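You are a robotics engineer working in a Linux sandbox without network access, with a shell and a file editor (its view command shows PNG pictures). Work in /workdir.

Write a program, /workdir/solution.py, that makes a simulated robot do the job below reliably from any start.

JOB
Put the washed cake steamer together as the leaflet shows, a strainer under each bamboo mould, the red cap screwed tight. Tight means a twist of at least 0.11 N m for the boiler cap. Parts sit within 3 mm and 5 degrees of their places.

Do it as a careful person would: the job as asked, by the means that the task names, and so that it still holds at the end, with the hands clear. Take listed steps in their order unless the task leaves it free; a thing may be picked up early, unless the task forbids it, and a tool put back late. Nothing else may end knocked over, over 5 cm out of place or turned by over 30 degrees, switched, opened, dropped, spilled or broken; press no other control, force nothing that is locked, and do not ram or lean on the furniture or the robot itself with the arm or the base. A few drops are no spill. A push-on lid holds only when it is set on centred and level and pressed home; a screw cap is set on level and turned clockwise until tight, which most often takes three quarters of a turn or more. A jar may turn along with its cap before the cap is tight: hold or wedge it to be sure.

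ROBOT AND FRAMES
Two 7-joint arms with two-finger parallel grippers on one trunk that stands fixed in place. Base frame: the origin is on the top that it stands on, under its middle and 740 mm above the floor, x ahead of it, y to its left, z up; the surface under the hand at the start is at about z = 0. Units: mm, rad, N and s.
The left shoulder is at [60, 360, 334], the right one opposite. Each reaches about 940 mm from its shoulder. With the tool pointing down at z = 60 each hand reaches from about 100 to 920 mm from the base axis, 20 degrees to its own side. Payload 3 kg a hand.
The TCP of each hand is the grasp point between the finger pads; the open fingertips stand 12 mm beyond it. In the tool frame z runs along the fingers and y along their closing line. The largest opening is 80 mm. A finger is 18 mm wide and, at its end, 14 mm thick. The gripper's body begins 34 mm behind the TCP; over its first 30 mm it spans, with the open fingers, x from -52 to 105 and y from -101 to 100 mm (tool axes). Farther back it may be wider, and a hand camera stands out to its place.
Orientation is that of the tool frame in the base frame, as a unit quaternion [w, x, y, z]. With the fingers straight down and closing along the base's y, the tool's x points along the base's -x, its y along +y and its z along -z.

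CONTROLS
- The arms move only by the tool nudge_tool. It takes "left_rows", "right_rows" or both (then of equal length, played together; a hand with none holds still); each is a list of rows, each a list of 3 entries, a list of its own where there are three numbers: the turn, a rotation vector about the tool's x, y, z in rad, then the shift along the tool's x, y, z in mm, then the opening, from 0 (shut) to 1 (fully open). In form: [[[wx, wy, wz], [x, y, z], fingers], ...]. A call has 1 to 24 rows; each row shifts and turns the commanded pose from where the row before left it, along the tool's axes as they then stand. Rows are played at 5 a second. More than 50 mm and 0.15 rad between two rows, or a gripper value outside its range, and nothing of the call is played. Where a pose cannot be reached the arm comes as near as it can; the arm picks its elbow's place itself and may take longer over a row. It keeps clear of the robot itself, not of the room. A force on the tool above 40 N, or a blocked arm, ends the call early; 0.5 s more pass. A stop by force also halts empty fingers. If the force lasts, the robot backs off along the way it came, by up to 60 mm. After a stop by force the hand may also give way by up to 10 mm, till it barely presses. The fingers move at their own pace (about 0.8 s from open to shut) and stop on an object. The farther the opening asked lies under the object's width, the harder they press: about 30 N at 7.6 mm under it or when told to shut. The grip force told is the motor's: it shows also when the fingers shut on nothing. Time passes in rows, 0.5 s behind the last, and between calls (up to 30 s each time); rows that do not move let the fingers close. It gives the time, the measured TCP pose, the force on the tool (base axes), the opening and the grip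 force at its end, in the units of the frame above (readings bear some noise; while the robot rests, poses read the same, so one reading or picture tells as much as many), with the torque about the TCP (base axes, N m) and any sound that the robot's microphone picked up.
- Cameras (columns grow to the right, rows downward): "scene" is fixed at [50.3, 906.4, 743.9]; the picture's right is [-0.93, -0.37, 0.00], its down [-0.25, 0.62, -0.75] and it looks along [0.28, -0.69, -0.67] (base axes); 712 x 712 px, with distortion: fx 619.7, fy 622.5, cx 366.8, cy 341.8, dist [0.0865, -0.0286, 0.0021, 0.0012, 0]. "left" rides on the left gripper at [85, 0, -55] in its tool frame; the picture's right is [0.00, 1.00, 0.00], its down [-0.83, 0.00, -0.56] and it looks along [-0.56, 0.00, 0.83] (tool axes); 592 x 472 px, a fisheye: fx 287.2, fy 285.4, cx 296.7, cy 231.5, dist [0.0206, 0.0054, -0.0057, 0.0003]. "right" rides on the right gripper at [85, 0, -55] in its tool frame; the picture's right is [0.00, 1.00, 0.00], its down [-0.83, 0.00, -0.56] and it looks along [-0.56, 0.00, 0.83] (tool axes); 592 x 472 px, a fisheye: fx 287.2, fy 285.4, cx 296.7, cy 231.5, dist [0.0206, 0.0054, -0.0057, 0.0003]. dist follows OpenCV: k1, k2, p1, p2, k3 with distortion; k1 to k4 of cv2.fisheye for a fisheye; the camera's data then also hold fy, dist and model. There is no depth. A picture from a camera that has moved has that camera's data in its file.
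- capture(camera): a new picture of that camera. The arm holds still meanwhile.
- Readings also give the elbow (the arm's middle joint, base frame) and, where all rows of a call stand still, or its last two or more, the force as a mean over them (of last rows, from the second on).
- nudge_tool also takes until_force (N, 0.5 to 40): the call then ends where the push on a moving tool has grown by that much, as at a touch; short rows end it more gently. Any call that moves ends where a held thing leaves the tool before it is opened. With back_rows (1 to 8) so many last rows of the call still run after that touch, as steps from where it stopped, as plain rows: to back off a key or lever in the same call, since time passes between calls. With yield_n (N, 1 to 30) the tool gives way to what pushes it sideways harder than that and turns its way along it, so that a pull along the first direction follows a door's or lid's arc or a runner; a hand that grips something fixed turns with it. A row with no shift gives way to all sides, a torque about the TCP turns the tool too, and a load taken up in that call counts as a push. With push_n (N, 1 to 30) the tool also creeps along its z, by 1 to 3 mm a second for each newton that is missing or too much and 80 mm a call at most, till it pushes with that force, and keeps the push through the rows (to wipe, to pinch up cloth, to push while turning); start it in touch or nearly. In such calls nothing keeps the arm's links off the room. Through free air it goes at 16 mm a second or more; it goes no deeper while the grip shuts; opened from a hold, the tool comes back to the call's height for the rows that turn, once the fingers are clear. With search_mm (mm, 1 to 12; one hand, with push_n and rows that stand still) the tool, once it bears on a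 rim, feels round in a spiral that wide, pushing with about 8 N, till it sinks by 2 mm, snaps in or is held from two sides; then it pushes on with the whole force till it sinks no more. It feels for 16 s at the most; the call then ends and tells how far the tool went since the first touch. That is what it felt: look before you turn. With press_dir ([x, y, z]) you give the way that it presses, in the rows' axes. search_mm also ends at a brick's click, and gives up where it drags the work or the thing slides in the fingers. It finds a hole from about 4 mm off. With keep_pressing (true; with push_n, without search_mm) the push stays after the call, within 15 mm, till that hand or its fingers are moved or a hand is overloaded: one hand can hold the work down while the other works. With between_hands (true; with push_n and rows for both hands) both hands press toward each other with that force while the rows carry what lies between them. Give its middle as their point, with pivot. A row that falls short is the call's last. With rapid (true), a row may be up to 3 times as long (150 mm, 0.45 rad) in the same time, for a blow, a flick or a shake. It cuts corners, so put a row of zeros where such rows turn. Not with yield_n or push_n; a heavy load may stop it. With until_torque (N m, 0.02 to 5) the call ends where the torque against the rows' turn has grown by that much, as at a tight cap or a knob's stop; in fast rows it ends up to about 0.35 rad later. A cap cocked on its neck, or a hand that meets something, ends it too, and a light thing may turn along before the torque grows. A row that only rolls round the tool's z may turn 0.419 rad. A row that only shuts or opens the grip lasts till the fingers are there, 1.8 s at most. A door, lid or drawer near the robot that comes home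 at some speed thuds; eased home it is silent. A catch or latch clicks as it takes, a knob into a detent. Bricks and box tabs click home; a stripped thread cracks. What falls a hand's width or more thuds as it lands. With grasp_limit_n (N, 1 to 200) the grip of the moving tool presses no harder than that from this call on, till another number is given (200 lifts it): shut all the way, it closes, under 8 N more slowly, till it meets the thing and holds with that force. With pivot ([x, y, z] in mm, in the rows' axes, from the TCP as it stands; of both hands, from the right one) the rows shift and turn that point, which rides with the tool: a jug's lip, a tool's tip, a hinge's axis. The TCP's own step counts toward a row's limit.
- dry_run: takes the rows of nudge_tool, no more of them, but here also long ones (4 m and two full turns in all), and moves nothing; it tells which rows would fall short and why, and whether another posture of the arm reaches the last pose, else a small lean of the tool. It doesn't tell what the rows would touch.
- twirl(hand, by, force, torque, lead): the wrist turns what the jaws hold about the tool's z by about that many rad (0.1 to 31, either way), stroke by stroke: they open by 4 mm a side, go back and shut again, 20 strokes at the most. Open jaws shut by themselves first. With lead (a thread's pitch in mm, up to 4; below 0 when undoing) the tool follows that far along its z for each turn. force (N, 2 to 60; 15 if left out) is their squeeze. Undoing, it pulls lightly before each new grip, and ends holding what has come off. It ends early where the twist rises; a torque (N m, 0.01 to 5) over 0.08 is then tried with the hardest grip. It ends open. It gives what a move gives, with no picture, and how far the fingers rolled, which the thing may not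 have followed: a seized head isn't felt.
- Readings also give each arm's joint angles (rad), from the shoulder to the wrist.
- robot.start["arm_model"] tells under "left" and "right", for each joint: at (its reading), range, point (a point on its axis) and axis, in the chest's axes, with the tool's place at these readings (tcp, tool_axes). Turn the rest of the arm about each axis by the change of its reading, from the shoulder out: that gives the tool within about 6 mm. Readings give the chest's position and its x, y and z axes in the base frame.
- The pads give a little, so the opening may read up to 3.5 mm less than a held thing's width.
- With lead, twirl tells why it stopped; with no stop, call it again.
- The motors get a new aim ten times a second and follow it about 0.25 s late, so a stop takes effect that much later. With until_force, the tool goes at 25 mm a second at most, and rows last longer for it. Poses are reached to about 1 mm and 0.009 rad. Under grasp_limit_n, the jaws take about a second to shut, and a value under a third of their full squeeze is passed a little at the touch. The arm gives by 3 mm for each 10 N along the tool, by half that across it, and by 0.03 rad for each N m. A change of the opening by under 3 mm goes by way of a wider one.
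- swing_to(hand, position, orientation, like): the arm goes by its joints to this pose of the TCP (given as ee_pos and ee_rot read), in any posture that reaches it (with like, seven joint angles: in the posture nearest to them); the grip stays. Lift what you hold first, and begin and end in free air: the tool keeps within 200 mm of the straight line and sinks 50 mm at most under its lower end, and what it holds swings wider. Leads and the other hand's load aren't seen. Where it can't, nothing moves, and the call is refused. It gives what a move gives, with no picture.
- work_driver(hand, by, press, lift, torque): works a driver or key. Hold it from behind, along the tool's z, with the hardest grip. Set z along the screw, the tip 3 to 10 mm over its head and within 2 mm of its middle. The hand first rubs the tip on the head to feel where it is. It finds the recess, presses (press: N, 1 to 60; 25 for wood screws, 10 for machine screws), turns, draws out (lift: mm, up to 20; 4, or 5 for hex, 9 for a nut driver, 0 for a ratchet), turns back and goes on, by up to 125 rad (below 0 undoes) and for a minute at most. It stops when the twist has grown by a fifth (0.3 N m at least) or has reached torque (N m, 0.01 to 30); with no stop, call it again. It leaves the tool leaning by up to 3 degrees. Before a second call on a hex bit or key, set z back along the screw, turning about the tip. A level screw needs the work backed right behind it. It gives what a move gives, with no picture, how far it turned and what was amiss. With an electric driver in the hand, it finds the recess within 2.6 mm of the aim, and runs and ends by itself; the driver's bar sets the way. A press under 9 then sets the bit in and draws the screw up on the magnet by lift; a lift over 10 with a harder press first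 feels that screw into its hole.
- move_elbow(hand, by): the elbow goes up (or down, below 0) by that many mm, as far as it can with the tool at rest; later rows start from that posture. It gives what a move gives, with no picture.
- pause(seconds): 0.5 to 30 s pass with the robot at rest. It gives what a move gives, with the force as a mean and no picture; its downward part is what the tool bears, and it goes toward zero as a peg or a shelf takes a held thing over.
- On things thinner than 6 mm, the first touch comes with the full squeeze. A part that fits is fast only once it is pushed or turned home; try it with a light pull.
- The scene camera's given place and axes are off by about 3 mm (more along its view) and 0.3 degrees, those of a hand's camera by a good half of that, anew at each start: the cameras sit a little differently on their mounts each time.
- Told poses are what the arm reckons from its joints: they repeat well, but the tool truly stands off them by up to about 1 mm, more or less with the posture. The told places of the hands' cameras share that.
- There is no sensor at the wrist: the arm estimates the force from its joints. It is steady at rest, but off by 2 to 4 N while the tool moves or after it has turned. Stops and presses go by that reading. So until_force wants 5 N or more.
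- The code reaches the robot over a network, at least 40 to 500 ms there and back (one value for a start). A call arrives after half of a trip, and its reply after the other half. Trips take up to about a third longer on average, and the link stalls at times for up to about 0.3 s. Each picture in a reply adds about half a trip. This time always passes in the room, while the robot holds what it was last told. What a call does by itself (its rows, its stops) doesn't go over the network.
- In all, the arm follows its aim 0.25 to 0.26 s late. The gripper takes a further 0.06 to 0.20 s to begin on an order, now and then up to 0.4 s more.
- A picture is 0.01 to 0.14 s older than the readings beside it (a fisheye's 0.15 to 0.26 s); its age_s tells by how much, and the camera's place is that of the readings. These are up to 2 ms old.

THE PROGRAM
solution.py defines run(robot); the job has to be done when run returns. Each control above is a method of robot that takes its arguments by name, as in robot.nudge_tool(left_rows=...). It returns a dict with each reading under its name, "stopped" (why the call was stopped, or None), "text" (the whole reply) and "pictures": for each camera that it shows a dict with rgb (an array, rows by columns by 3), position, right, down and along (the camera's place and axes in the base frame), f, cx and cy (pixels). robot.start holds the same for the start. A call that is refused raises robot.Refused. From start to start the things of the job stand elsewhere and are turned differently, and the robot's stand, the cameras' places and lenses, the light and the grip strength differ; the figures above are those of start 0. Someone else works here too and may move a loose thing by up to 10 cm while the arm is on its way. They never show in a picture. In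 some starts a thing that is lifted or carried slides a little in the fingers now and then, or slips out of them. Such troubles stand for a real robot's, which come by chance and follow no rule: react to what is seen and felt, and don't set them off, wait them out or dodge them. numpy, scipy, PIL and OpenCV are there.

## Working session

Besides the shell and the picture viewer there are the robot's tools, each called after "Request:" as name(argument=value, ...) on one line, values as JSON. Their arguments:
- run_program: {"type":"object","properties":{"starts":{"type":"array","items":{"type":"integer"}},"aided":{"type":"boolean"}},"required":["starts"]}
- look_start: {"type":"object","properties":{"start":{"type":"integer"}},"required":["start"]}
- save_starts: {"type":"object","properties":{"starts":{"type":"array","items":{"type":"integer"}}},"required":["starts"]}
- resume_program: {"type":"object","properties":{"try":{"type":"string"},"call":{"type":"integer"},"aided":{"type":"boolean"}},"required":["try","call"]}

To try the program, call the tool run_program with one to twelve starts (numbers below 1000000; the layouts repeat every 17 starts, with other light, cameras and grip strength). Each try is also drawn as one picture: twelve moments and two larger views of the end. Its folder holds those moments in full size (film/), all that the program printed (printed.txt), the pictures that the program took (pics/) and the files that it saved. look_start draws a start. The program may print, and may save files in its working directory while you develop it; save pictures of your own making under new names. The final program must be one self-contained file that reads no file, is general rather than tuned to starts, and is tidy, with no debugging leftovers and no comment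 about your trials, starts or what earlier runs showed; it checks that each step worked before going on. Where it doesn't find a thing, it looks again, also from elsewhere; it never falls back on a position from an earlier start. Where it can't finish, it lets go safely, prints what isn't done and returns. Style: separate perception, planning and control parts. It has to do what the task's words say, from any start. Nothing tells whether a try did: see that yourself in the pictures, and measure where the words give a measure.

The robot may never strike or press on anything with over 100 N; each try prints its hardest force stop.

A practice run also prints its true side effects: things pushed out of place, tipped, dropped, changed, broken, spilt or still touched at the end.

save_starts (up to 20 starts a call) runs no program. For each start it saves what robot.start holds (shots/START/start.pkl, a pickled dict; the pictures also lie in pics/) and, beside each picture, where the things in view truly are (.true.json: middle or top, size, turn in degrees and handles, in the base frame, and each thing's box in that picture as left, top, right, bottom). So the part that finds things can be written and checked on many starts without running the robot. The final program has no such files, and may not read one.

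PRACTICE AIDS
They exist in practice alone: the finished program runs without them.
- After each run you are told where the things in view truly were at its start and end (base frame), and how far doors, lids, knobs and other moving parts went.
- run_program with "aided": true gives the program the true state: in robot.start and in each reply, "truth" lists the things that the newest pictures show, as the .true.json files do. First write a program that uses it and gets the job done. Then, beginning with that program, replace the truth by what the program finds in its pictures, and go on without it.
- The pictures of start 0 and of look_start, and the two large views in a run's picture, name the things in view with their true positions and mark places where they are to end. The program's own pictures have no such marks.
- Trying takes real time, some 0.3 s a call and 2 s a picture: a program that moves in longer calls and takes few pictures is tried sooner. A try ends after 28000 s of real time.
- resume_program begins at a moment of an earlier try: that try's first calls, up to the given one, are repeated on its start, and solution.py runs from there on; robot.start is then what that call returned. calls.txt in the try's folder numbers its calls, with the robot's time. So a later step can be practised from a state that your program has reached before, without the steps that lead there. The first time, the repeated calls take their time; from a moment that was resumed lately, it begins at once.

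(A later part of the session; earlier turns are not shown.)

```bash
        return views + [self.look(hand)]

    def set_down(self, hand, spot, stance):
        """Stands the load on a free spot."""
        thing = hand.load
        on_spot, height = self.bring(hand, spot, stance)
        self.look(hand)
        hand.enter(shifted(spot @ on_spot @ hand.grasp, height * UP))
        hand.enter(shifted(spot @ on_spot @ hand.grasp, -4 * UP), 3, until_force=6)
        views = self.release(hand)
        thing.pose = settled(thing, spot[2, 3])
        self.expect(views, thing, spread(3.5, 0.8, 0.02, 0.08))

    def spot_for(self, thing, away_from=None):
        return self.plate_spot if thing.kind is PLATE else self.planner.free_spot(thing, away_from)

    def put_aside(self, thing, away_from=None):
        """Moves a thing to a free spot, a quarter turn nearer to upright if it has fallen. False if it cannot be gripped."""
        spot = self.spot_for(thing, away_from)
        way = spot is not None and self.take(thing, spot)
        if way:
            self.set_down(self.hands[way.side], spot, way.stance)
        return bool(way)

    def fit_on(self, hand, step):
        """Sets the load on its seat, aiming by what the hand's camera shows of both, and checks how it sits."""
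        thing, seat, views = hand.load, self.seat(step), []
        on_seat, height = self.bring(hand, seat, pose())

        def over_seat(rise):
            """The tool's pose that holds the load over the seat, after another look at both."""
            nonlocal seat
            views.append(self.look(hand))
            if step.kind is not PLATE:
                seat = self.sight.locate_seat(views[-3:], thing, seat, step.support and step.support.thing)
                if seat is None:
                    raise Trouble(f"the seat for the {thing.kind.name} is not where it was")
            return shifted(seat @ on_seat @ hand.grasp, rise * UP)

        hand.enter(over_seat(height))
        hand.enter(over_seat(thing.kind.overlap + 10), 4, until_force=10)
        for last_try in (False, False, True):
            hand.move(over_seat(thing.kind.overlap + 4), 4, until_force=10)
            hand.move(shifted(seat @ on_seat @ hand.grasp, -5 * UP), 2.5, until_force=6)
            if thing.pose[2, 3] - seat[2, 3] < (5 if step.kind is PLATE else 3):
                break
            if last_try:
                hand.feel_in()
            else:
                hand.move(shifted(hand.aim, (seat[2, 3] + thing.kind.overlap + 10 - thing.pose[2, 3]) * UP), 4)
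        self.expect(self.release(hand), thing, spread(1.5, 2.5, 0.03, 0.02))
        fault = misfit(thing, seat)
        if fault:
            raise Trouble(fault)
        thing.fitted, step.thing = True, thing
        self.unreached = []

    def screw(self):
        """Turns the cap till it is tight, and checks that it has gone down its thread. A cocked one is undone again."""
        cap = self.cap.thing
        way, planned = self.planner.screwing(cap, self.postures), cap.pose
        if way is None:
            raise Trouble("no hand gets to the cap to screw it")
        hand = self.hands[way.side]
        hand.back_out()
        hand.set_fingers(opening_for(CAP))
        if not self.go(way.side, way.posture):
            raise Trouble("no hand gets to the cap to screw it")
        self.expect([self.look(hand)], cap)
        hand.enter(shifted(way.poses[1], (cap.pose - planned)[:3, 3]))
        self.expect([self.look(hand)], cap)
        if hand.enter(shifted(way.poses[2], (cap.pose - planned)[:3, 3]), 4, until_force=10):
            raise Trouble("the hand met something on its way down to the cap")
        turned_by, tight = 0.0, False
        while not tight and turned_by < 45:
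            rolled, stopped = hand.twirl(6.0, TIGHT)
            turned_by, tight = turned_by + max(rolled, 0.5), stopped and rolled < 0.15
        cocked = tight and turned_by < 5 and cap.pose[2, 3] > CAP_SEAT[2] - 3
        if cocked:
            hand.twirl(-turned_by - 2, 1.0)
        cap.pose = pose([*cap.pose[:2, 3], hand.pose[2, 3] - CAP.grip])
        hand.set_fingers(opening_for(CAP))
        hand.move(shifted(hand.aim, (hand.way_out[-1][2, 3] - hand.aim[2, 3]) * UP))
        hand.way_out = []
        self.expect([self.look(hand)], cap, spread(1.5, 2, 0.03))
        if cocked:
            cap.fitted, self.cap.thing = False, None
        if cocked or not tight or cap.pose[2, 3] > CAP_SEAT[2] - 3:
            raise Trouble("the cap has not screwed down tight")
        self.cap_tight = True

    def do(self, step):
        """Fits one thing, or first does what stands in the way of that."""
        scene = self.scene
        things = sorted(scene.loose(step.kind), key=lambda thing: (not scene.on_boiler(thing.middle), -thing.quarters, -thing.pose[0, 3]))
        if not things:
            raise Trouble(f"no {step.kind.name} is to be found")
        for thing in things:
            if thing.quarters or (thing.kind is PLATE and scene.on_boiler(thing.middle)):
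                if self.put_aside(thing):
                    return
                continue
            if thing.kind is PLATE:
                way = self.planner.pick(thing, self.seat(step), self.postures, self.unreached)
                self.measure_boiler(sides=[way.side] if way else list(OTHER))
                self.plate_spot = self.plate_spot if self.plate_spot is not None else settled(thing, scene.ground(thing.middle))
            way = self.take(thing, self.seat(step))
            if way:
                return self.fit_on(self.hands[way.side], step)
        for thing in things:
            other = self.planner.hindrance(thing, self.spot_for(thing) if thing.quarters else self.seat(step), self.postures)
            if other and self.put_aside(other, thing):
                return
        self.unreached = []
        raise Trouble(f"no way to grip the {step.kind.name}")

    # ---- the whole

    def free_hands(self):
        """Brings the hands into free air, and sets down what they hold."""
        for hand in self.hands.values():
            if hand.has_lost_load():
                self.lose(hand.load)
                self.scene.disturbed, hand.load = True, None
            if hand.load is None and hand.way_out:
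                hand.set_fingers(max(hand.width + 12, 50))
            hand.back_out()
            if hand.load:
                self.set_down(hand, self.spot_for(hand.load), tipped(hand.load.kind, 0) if not hand.load.quarters else
                              pose(*[(T[:3, 3] * UP, T[:3, :3]) for T in [settled(hand.load, 0)]][0]))

    def recover(self):
        """Frees the hands, makes sure of the boiler if the trouble was there, and finds what has gone missing."""
        at_boiler = any(self.scene.on_boiler(hand.pose[:3, 3]) and hand.way_out for hand in self.hands.values())
        self.free_hands()
        if self.scene.surveyed:
            if at_boiler:
                self.measure_boiler()
            self.search()

    def inspect(self):
        """Looks at the finished steamer, and takes back the steps whose things do not sit right."""
        views = self.measure_boiler()
        for step in self.steps:
            if step.kind is MOULD:
                self.expect(views, step.thing, spread(2, 2, 0.03))
                fault = misfit(step.thing, self.seat(step))
                if fault:
                    step.thing.fitted, step.thing = False, None
                    raise Trouble(fault)

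    def work(self):
        if not self.scene.surveyed:
            self.survey()
            self.search()
        for step in self.steps:
            for _ in range(8):
                if step.thing is None:
                    self.do(step)
            if step.thing is None:
                raise Trouble(f"the way to the {step.kind.name} does not come clear")
            if not self.cap_tight:
                self.screw()
        self.inspect()

    def attempt(self, *actions):
        """Carries out some actions, and tells whether they all went well."""
        try:
            for action in actions:
                action()
            return True
        except (Trouble, self.robot.Refused) as trouble:
            print("Trouble:", trouble)
            return False

    def let_go(self):
        """The last resort: lowers what a hand still holds till it touches, and leaves it there."""
        for hand in self.hands.values():
            if hand.load:
                hand.enter(shifted(hand.aim, -hand.load.pose[2, 3] * UP), 4, until_force=6)
                hand.set_fingers(opening_for(hand.load.kind))

    def undone(self):
        return ([step.kind.name + " not fitted" for step in self.steps if step.thing is None]
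                + ["cap not tight"] * (not self.cap_tight))

    def run(self):
        done, history = self.attempt(self.work), []
        while not done and len(history) < MOST_TROUBLES:
            history.append(len(self.undone()))
            if len(history) > MOST_SETBACKS and min(history[-MOST_SETBACKS:]) >= history[-MOST_SETBACKS - 1]:
                break
            done = self.attempt(self.recover, self.work)
        if not self.attempt(self.free_hands):
            self.attempt(self.let_go)
        for hand in self.hands.values():
            self.attempt(lambda: self.rest(hand))
        print("The steamer is put together." if done else "Not done: " + ", ".join(self.undone() or ["the last check"]))


def run(robot):
    Job(robot).run()
E
python3 - <<'E'
from ed import *
sub('35_job.py','''                self.set_down(hand, self.spot_for(hand.load), tipped(hand.load.kind, 0) if not hand.load.quarters else
                              pose(*[(T[:3, 3] * UP, T[:3, :3]) for T in [settled(hand.load, 0)]][0]))
''','''                self.set_down(hand, self.spot_for(hand.load), hand.stance)
''')
sub('35_job.py','''            hand.grip(thing)
            hand.back_out(10)
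            return way
''','''            hand.grip(thing, way.stance)
            hand.back_out(10)
            return hand
''')
sub('35_job.py','''and lifts it. Gives the approach; None if there is none."""''','''and lifts it. Gives the hand; None if there is no grip."""''')
sub('35_job.py','def bring(self, hand, seat, stance):','def bring(self, hand, seat):')
sub('35_job.py','seat, hand.posture, stance)[:12:3]','seat, hand.posture, hand.stance)[:12:3]')
sub('35_job.py','def set_down(self, hand, spot, stance):','def set_down(self, hand, spot):')
sub('35_job.py','self.bring(hand, spot, stance)','self.bring(hand, spot)')
sub('35_job.py','self.bring(hand, seat, pose())','self.bring(hand, seat)')
sub('35_job.py','self.set_down(hand, self.spot_for(hand.load), hand.stance)','self.set_down(hand, self.spot_for(hand.load))')
sub('35_job.py','''        way = spot is not None and self.take(thing, spot)
        if way:
            self.set_down(self.hands[way.side], spot, way.stance)
        return bool(way)
''','''        hand = spot is not None and self.take(thing, spot)
        if hand:
            self.set_down(hand, spot)
        return bool(hand)
''')
sub('35_job.py','''            way = self.take(thing, self.seat(step))
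            if way:
                return self.fit_on(self.hands[way.side], step)
''','''            hand = self.take(thing, self.seat(step))
            if hand:
                return self.fit_on(hand, step)
''')
sub('35_job.py','''                self.plate_spot = self.plate_spot if self.plate_spot is not None else settled(thing, scene.ground(thing.middle))
''','''                if self.plate_spot is None:
                    self.plate_spot = settled(thing, scene.ground(thing.middle))
''')
sub('30_hand.py','''        self.way_out = [] ''','''        self.stance = None                      # how that thing is to stand when it is let go
        self.way_out = [] ''')
sub('30_hand.py','def grip(self, thing):','def grip(self, thing, stance):')
sub('30_hand.py','self.load, self.grasp = thing, invert(thing.pose) @ self.pose','self.load, self.grasp, self.stance = thing, invert(thing.pose) @ self.pose, stance')
sub('05_things.py','''def solids_of(thing):''','''def foot_toward(thing, point):
    """The pose of a lying thing whose ends look alike, with the end that is nearer to a point taken as its foot."""
    end_for_end = pose(thing.kind.height * UP, turn([np.pi, 0, 0]))
    return thing.pose @ end_for_end if (point - thing.middle) @ thing.pose[:3, 2] > 0 else thing.pose


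def solids_of(thing):''')
sub('05_things.py','''@dataclass
class Scene:''','''def walls_beyond(balls):
    """Where the walls to the right and ahead could stand at the nearest, given some balls that are known to be free."""
    return [pose([0, (balls[:, 1] - balls[:, 3]).min() - 25, 0], turn_z(-np.pi / 2)),
            pose([(balls[:, 0] + balls[:, 3]).max() + 25, 0, 0])]


@dataclass
class Scene:''')
sub('16_sight.py','''    def locate_plate(self''','''    def find_on_seat(self, views, kind, seat):
        """Enters and gives a thing that is found on or just over a seat, where none is known; None if there is none."""
        thing = Thing(kind, shifted(seat, 3 * UP))
        if any(np.linalg.norm(other.middle - thing.middle) < 20 for other in self.scene.things if other.kind is kind):
            return None
        if not self.locate(views, thing, spread(2, 3, 0.06, 0.02), 0.6):
            return None
        self.scene.things.append(thing)
        return thing

    def locate_plate(self''')
sub('16_sight.py','''        if match.score < FOUND:
            top = TopView(views, scene.boiler[:2, 3] - 300, scene.boiler[:2, 3] + 300)''','''        if match.score < 0.45:
            top = TopView(views, scene.boiler[:2, 3] - 300, scene.boiler[:2, 3] + 300)''')
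sub('16_sight.py','''        if match.score > FOUND:
            scene.move_boiler(pose(match.pose[:3, 3] * [1, 1, 0], match.pose[:3, :3]))
        return match.score > FOUND''','''        if match.score > 0.45:
            scene.move_boiler(pose(match.pose[:3, 3] * [1, 1, 0], match.pose[:3, :3]))
        return match.score > 0.45''')
sub('16_sight.py','''                    play = spread(2, 1, 0.015 + 0.05 * (thing.quarters == 1), 0.05)
''','''                    play = spread(2.5, 2.5, 0.06, 0.05) if scene.disturbed and scene.missing(kind) else spread(2, 1, 0.015, 0.05)
''')
E
cat > dev/truthsight.py <<'E'


# ---------------------------------------------------------------- stand-in for perception with the kinematic fake
class Sight:
    def __init__(self, scene): self.scene = scene
    def view(self, shot):
        class V: pass
        v = V(); v.fake = shot.picture["fake"]; v.position = carry(shot.tool, HAND_CAMERA)[0]; v.tool = shot.tool; return v
    def calibrate(self, *a): pass
    def survey(self, views, o):
        sc, f = self.scene, views[0].fake
        sc.boiler, sc.leaflet, sc.trays, sc.walls = f.boiler, f.leaflet, f.trays, f.walls
    def take_stock(self, views, low, high):
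        for t in views[0].fake.things:
            if self.scene.missing(t.kind) and (t.middle[:2] > low).all() and (t.middle[:2] < high).all() and not any(np.linalg.norm(o.middle - t.middle) < 15 for o in self.scene.things):
                self.scene.things.append(Thing(t.kind, t.pose.copy()))
    def locate(self, views, thing, play=None):
        for t in views[0].fake.things:
            if t.kind is thing.kind and np.linalg.norm(t.middle - thing.middle) < 9 and t.quarters == thing.quarters:
                thing.pose = pose(t.pose[:3, 3], thing.pose[:3, :3] @ aligned(t.pose[:3, 2] @ thing.pose[:3, :3])) if t.kind is not PLATE else t.pose.copy(); return True
        return False
    def find_on_seat(self, *a): return None
    def locate_plate(self, *a): return True
    def locate_boiler(self, *a): return True
    def in_hand(self, view, kind, grasp): return grasp
    def locate_seat(self, views, thing, guess, support): return guess
View = lambda *a: None
E
cat > fake.py <<'E'
"""A kinematic stand-in for the robot, to test planning and the control flow."""
import build,pickle,sys,time,numpy as np
from layouts import layout
S=build.load(['/workdir/dev/truthsight.py']); globals().update({k:v for k,v in S.__dict__.items() if not k.startswith('__')})
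KINDS={"boiler cap":CAP,"nozzle plate":PLATE,"steam strainer":STRAINER,"bamboo mould":MOULD}
EXTRA={0:[(54,96)],2:[(113,232)]}
class Fake:
    class Refused(Exception): pass
    def __init__(s,n,drops=0.0,seed=0):
        s.start=st=pickle.load(open(f'shots/{n}/start.pkl','rb')); s.rng=np.random.default_rng(seed); s.drops=drops
        s.arms={h:Arm(h,st['arm_model'][h],np.array(st['chest position'])) for h in OTHER}
        s.q={h:s.arms[h].from_reading(st[h+'_joint angles']) for h in OTHER}; s.w={h:80.0 for h in OTHER}
        s.aim={h:s.arms[h].tool_pose(s.q[h]) for h in OTHER}
        s.held={h:None for h in OTHER}; s.calls=s.pics=s.turned=0; s.things=[]; s.trays=[]
        for t in layout(n):
            c,y=t['centre'],np.radians(t['yaw'])
            if 'steamer boiler' in t['name']: s.boiler=pose([c[0],c[1],0],turn_z(y))
            elif 'leaflet' in t['name']: s.leaflet=pose([c[0],c[1],0],turn_z(y+np.pi/2))@pose([-96.5,0,0])
            elif 'tray' in t['name']: s.trays.append(pose([c[0],c[1],0],turn_z(y+np.pi/2)))
            elif t['name'] in KINDS: s.things.append(Thing(KINDS[t['name']],pose([*c[:2],t['foot_top_z'][0]],turn_z(y))))
        by=s.boiler[1,3]; s.walls=[pose([0,by-560,0],turn_z(-np.pi/2)),pose([797,0,0])]
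        if len(s.trays)<2: s.trays.append(pose([350,by+320,0]))
        more=list(EXTRA.get(n,[]))+[(470,by+150)]
        while sum(t.kind is STRAINER for t in s.things)<4: s.things.append(Thing(STRAINER,pose([*more.pop(0),0])))
        s.scene=Scene(np.array(st['pictures']['scene']['position']),[],s.boiler,s.leaflet,s.trays,s.walls,s.things,True)
        st.update(s.reply())
        for p in st['pictures'].values(): p['fake']=s
    def reply(s,stopped=None,**more):
        r=dict(stopped=stopped,text=stopped or '',**more); s.calls+=1
        for h in OTHER:
            T=s.arms[h].tool_pose(s.q[h]); x,y,z,w=Rotation.from_matrix(T[:3,:3]).as_quat()
            r.update({h+'_ee_pos':T[:3,3],h+'_ee_rot':[w,x,y,z],h+'_joint angles':s.arms[h].to_reading(s.q[h]),h+'_width':s.w[h]})
            if s.held[h]: s.held[h][0].pose=T@s.held[h][1]
        return r
    def swing_to(s,hand,position,orientation,like):
        if s.held[hand] and s.held[hand][0].kind is not PLATE and s.rng.random()<s.drops:
            t=s.held[hand][0]; at=t.middle; s.held[hand]=None; s.w[hand]=0; q=s.rng.integers(1,2+(t.kind is not MOULD))
            for _ in range(200):
                p=at+s.rng.normal(0,45,3); t.pose=pose([p[0],p[1],s.scene.ground(p)],turn_z(s.rng.uniform(0,6.3)))@tipped(t.kind,q*np.pi/2)
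                ends=np.array([t.pose[:3,3]+t.pose[:3,2]*k*t.kind.height for k in (0.2,0.5,0.8)])
                feet=[Solid(pose([60,y,0]),75,0,300) for y in (-360,360)]
                if not s.scene.on_boiler(p) and min(o.distance(ends).min() for o in solids_in(s.scene,t)+feet)>t.kind.radius: break
            print('    drop',t.kind.name,np.round(t.middle),q); s.drops/=3
            return s.reply('the thing left')
        s.q[hand]=s.arms[hand].from_reading(like); s.aim[hand]=s.arms[hand].tool_pose(s.q[hand]); return s.reply()
    def dry_run(s,**kw): return dict(text='every row is in reach')
    def floor(s,t):
        if s.scene.on_boiler(t.middle): return {CAP:109,PLATE:86.5}.get(t.kind,99.5)
        return s.scene.ground(t.middle)
    def nudge_tool(s,until_force=None,**kw):
        h='left' if 'left_rows' in kw else 'right'; rows=kw[h+'_rows']; assert 1<=len(rows)<=24
        for r in rows:
            assert np.linalg.norm(r[1])<=50 and np.linalg.norm(r[0])<=0.15 and 0<=r[2]<=1,r
            s.aim[h]=s.aim[h]@pose(r[1],turn(r[0])); s.q[h]=s.arms[h].track(s.q[h],[s.aim[h]]*2)[0][-1]; T=s.arms[h].tool_pose(s.q[h])
            if r[2]>0.1:
                if s.held[h]:
                    t=s.held[h][0]
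                    if lean(t.pose)>0.05: print('    let go',t.kind.name,'at lean %.0f'%np.degrees(lean(t.pose)),'tool lean %.0f'%(180-np.degrees(lean(T))))
                    t.pose=settled(t,s.floor(t))
                s.held[h]=None; s.w[h]=r[2]*80
            elif not s.held[h]:
                near=[t for t in s.things if solids_of(t)[-5 if t.kind is PLATE else 0].distance(T[None,:3,3])[0]<4]
                s.w[h]=2*near[0].kind.radius-1 if near else 0
                if near: s.held[h]=(near[0],invert(T)@near[0].pose)
            s.reply(); s.calls-=1
            if until_force and s.held[h]:
                t=s.held[h][0]; low=t.middle[2]-(tipped(t.kind,lean(t.pose))@[0,0,t.kind.height/2,1])[2]
                if low<s.floor(t)+1.2: s.aim[h]=T; return s.reply('the force on the tool changed by as much as was asked')
        return s.reply()
    def twirl(s,hand,by,**kw):
        r=min(by,max(14-s.turned,0.03)); s.turned+=r
        s.aim[hand]=shifted(s.aim[hand],-r/2*UP); s.q[hand]=s.arms[hand].track(s.q[hand],[s.aim[hand]]*2)[0][-1]
        cap=[t for t in s.things if t.kind is CAP][0]; cap.pose=shifted(cap.pose,-r/2*UP)
        return s.reply('the twist at the wrist rose to the torque asked for' if r<by else None,**{'fingers rolled':r})
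    def capture(s,camera):
        s.pics+=1; return dict(pictures={camera:dict(fake=s)})
if __name__=='__main__':
    for n in map(int,sys.argv[2:]):
        f=Fake(n%17,float(sys.argv[1]),n); t0=time.time(); job=Job(f); job.run()
        print(n,'done',[int(st.thing is not None) for st in job.steps],'calls',f.calls,'pics',f.pics,'%.0fs'%(time.time()-t0),flush=True)
E
export OMP_NUM_THREADS=1 OPENBLAS_NUM_THREADS=1; (timeout 560 python3 fake.py 0.15 0 1 2 3 4 5 6 7 8 > /tmp/f1 2>&1 &  timeout 560 python3 fake.py 0.15 9 10 11 12 13 14 15 16 > /tmp/f2 2>&1; wait); cat /tmp/f1 /tmp/f2
```

```text
    drop strainer [339. 224.  20.] 1
Trouble: the strainer has left the fingers
    drop strainer [  5. 120.  16.] 1
Trouble: the strainer has left the fingers
Trouble: no way to grip the strainer
Trouble: no way to grip the strainer
Trouble: no way to grip the strainer
Trouble: no way to grip the strainer
Trouble: no way to grip the strainer
Trouble: no way to grip the strainer
Not done: strainer not fitted, strainer not fitted, mould not fitted, mould not fitted, mould not fitted, mould not fitted
0 done [1, 1, 1, 1, 0, 0, 0, 0, 0, 0] calls 118 pics 50 18s
    drop strainer [333. 417.  14.] 2
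Trouble: the strainer has left the fingers
Trouble: no way to bring the strainer to its place
Trouble: no way to bring the strainer to its place
Trouble: no way to bring the strainer to its place
Trouble: no way to bring the strainer to its place
Trouble: no way to bring the strainer to its place
Trouble: no way to bring the strainer to its place
Trouble: no way to bring the strainer to its place
    let go strainer at lean 180 tool lean 39
Not done: strainer not fitted, strainer not fitted, strainer not fitted, mould not fitted, mould not fitted, mould not fitted, mould not fitted
1 done [1, 1, 1, 0, 0, 0, 0, 0, 0, 0] calls 102 pics 47 12s
    drop strainer [217.  23.  16.] 1
Trouble: the strainer has left the fingers
Trouble: no way to grip the strainer
Trouble: no way to grip the strainer
Trouble: no way to grip the strainer
Trouble: no way to grip the strainer
Trouble: no way to grip the strainer
Trouble: no way to grip the strainer
Trouble: no way to grip the strainer
Not done: strainer not fitted, mould not fitted, mould not fitted, mould not fitted, mould not fitted
2 done [1, 1, 1, 1, 1, 0, 0, 0, 0, 0] calls 131 pics 55 16s
    drop cap [ 450. -431.   22.] 1
Trouble: the cap has left the fingers
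Trouble: no way to grip the cap
Trouble: no way to grip the cap
Trouble: no way to grip the cap
Trouble: no way to grip the cap
Trouble: no way to grip the cap
Trouble: no way to grip the cap
Not done: cap not fitted, nozzle plate not fitted, strainer not fitted, strainer not fitted, strainer not fitted, strainer not fitted, mould not fitted, mould not fitted, mould not fitted, mould not fitted, cap not tight
3 done [0, 0, 0, 0, 0, 0, 0, 0, 0, 0] calls 28 pics 9 10s
    drop strainer [292. 295.  20.] 1
Trouble: the strainer has left the fingers
    let go strainer at lean 21 tool lean 46
The steamer is put together.
4 done [1, 1, 1, 1, 1, 1, 1, 1, 1, 1] calls 224 pics 102 18s
    drop strainer [329. 295.  20.] 1
Trouble: the strainer has left the fingers
    let go strainer at lean 22 tool lean 29
The steamer is put together.
5 done [1, 1, 1, 1, 1, 1, 1, 1, 1, 1] calls 222 pics 102 16s
    drop mould [ 397. -357.   27.] 1
Trouble: the mould has left the fingers
    drop mould [ 352. -296.   27.] 1
Trouble: the mould has left the fingers
Trouble: the mould is no longer where it was
Trouble: the mould is no longer where it was
Trouble: the mould is no longer where it was
Trouble: the mould is no longer where it was
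Trouble: the mould is no longer where it was
Trouble: the mould is no longer where it was
Not done: mould not fitted
6 done [1, 1, 1, 1, 1, 1, 1, 1, 1, 0] calls 238 pics 113 21s
    drop strainer [ 234. -211.   16.] 1
Trouble: the strainer has left the fingers
Trouble: no way to grip the strainer
Trouble: no way to grip the strainer
Trouble: no way to grip the strainer
Trouble: no way to grip the strainer
Trouble: no way to grip the strainer
Trouble: no way to grip the strainer
Trouble: no way to grip the strainer
Not done: strainer not fitted, mould not fitted, mould not fitted, mould not fitted, mould not fitted
7 done [1, 1, 1, 1, 1, 0, 0, 0, 0, 0] calls 127 pics 55 18s
    drop strainer [334. 327.  14.] 2
Trouble: the strainer has left the fingers
Trouble: no way to bring the strainer to its place
Trouble: no way to bring the strainer to its place
Trouble: no way to bring the strainer to its place
Trouble: no way to bring the strainer to its place
Trouble: no way to bring the strainer to its place
Trouble: no way to bring the strainer to its place
Trouble: no way to bring the strainer to its place
    let go strainer at lean 180 tool lean 39
Not done: strainer not fitted, mould not fitted, mould not fitted, mould not fitted, mould not fitted
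8 done [1, 1, 1, 1, 1, 0, 0, 0, 0, 0] calls 135 pics 63 14s
    drop mould [ 497. -170.   23.] 1
Trouble: the mould has left the fingers
Trouble: no way to grip the mould
Trouble: no way to grip the mould
Trouble: no way to grip the mould
Trouble: no way to grip the mould
Trouble: no way to grip the mould
Trouble: no way to grip the mould
Trouble: no way to grip the mould
Not done: mould not fitted
9 done [1, 1, 1, 1, 1, 1, 1, 1, 1, 0] calls 195 pics 87 15s
    drop strainer [272. 285.  13.] 2
Trouble: the strainer has left the fingers
Trouble: no way to bring the strainer to its place
Trouble: no way to bring the strainer to its place
Trouble: no way to bring the strainer to its place
Trouble: no way to bring the strainer to its place
Trouble: no way to bring the strainer to its place
Trouble: no way to bring the strainer to its place
Trouble: no way to bring the strainer to its place
    let go strainer at lean 180 tool lean 39
Not done: strainer not fitted, strainer not fitted, mould not fitted, mould not fitted, mould not fitted, mould not fitted
10 done [1, 1, 1, 1, 0, 0, 0, 0, 0, 0] calls 117 pics 55 11s
    drop cap [ 379. -647.   13.] 2
Trouble: the cap has left the fingers
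Trouble: no way to bring the cap to its place
Trouble: no way to bring the cap to its place
Trouble: no way to bring the cap to its place
Trouble: no way to bring the cap to its place
Trouble: no way to bring the cap to its place
Trouble: no way to bring the cap to its place
Trouble: no way to bring the cap to its place
    let go cap at lean 180 tool lean 39
Not done: cap not fitted, nozzle plate not fitted, strainer not fitted, strainer not fitted, strainer not fitted, strainer not fitted, mould not fitted, mould not fitted, mould not fitted, mould not fitted, cap not tight
11 done [0, 0, 0, 0, 0, 0, 0, 0, 0, 0] calls 54 pics 25 9s
    drop strainer [ 222. -264.   16.] 1
Trouble: the strainer has left the fingers
Trouble: no way to grip the strainer
Trouble: no way to grip the strainer
Trouble: no way to grip the strainer
Trouble: no way to grip the strainer
Trouble: no way to grip the strainer
Trouble: no way to grip the strainer
Trouble: no way to grip the strainer
Not done: strainer not fitted, mould not fitted, mould not fitted, mould not fitted, mould not fitted
12 done [1, 1, 1, 1, 1, 0, 0, 0, 0, 0] calls 133 pics 55 22s
    drop strainer [399.  12.  14.] 2
Trouble: the strainer has left the fingers
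Trouble: no way to bring the strainer to its place
Trouble: no way to bring the strainer to its place
Trouble: no way to bring the strainer to its place
Trouble: no way to bring the strainer to its place
Trouble: no way to bring the strainer to its place
Trouble: no way to bring the strainer to its place
Trouble: no way to bring the strainer to its place
    let go strainer at lean 180 tool lean 46
Not done: strainer not fitted, strainer not fitted, strainer not fitted, mould not fitted, mould not fitted, mould not fitted, mould not fitted
13 done [1, 1, 1, 0, 0, 0, 0, 0, 0, 0] calls 107 pics 48 10s
    drop mould [379. 221.  27.] 1
Trouble: the mould has left the fingers
Trouble: no way to grip the mould
Trouble: no way to grip the mould
Trouble: no way to grip the mould
Trouble: no way to grip the mould
Trouble: no way to grip the mould
Trouble: no way to grip the mould
Trouble: no way to grip the mould
Not done: mould not fitted
14 done [1, 1, 1, 1, 1, 1, 1, 1, 1, 0] calls 196 pics 86 21s
    drop strainer [271. 401.  20.] 1
Trouble: the strainer has left the fingers
Trouble: no way to grip the strainer
Trouble: no way to grip the strainer
Trouble: no way to grip the strainer
Trouble: no way to grip the strainer
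Trouble: no way to grip the strainer
Trouble: no way to grip the strainer
Trouble: no way to grip the strainer
Not done: strainer not fitted, mould not fitted, mould not fitted, mould not fitted, mould not fitted
15 done [1, 1, 1, 1, 1, 0, 0, 0, 0, 0] calls 115 pics 54 11s
    drop cap [ 295. -556.   13.] 2
Trouble: the cap has left the fingers
Trouble: no way to bring the cap to its place
Trouble: no way to bring the cap to its place
Trouble: no way to bring the cap to its place
Trouble: no way to bring the cap to its place
Trouble: no way to bring the cap to its place
Trouble: no way to bring the cap to its place
Trouble: no way to bring the cap to its place
    let go cap at lean 180 tool lean 39
Not done: cap not fitted, nozzle plate not fitted, strainer not fitted, strainer not fitted, strainer not fitted, strainer not fitted, mould not fitted, mould not fitted, mould not fitted, mould not fitted, cap not tight
16 done [0, 0, 0, 0, 0, 0, 0, 0, 0, 0] calls 57 pics 25 13s
```

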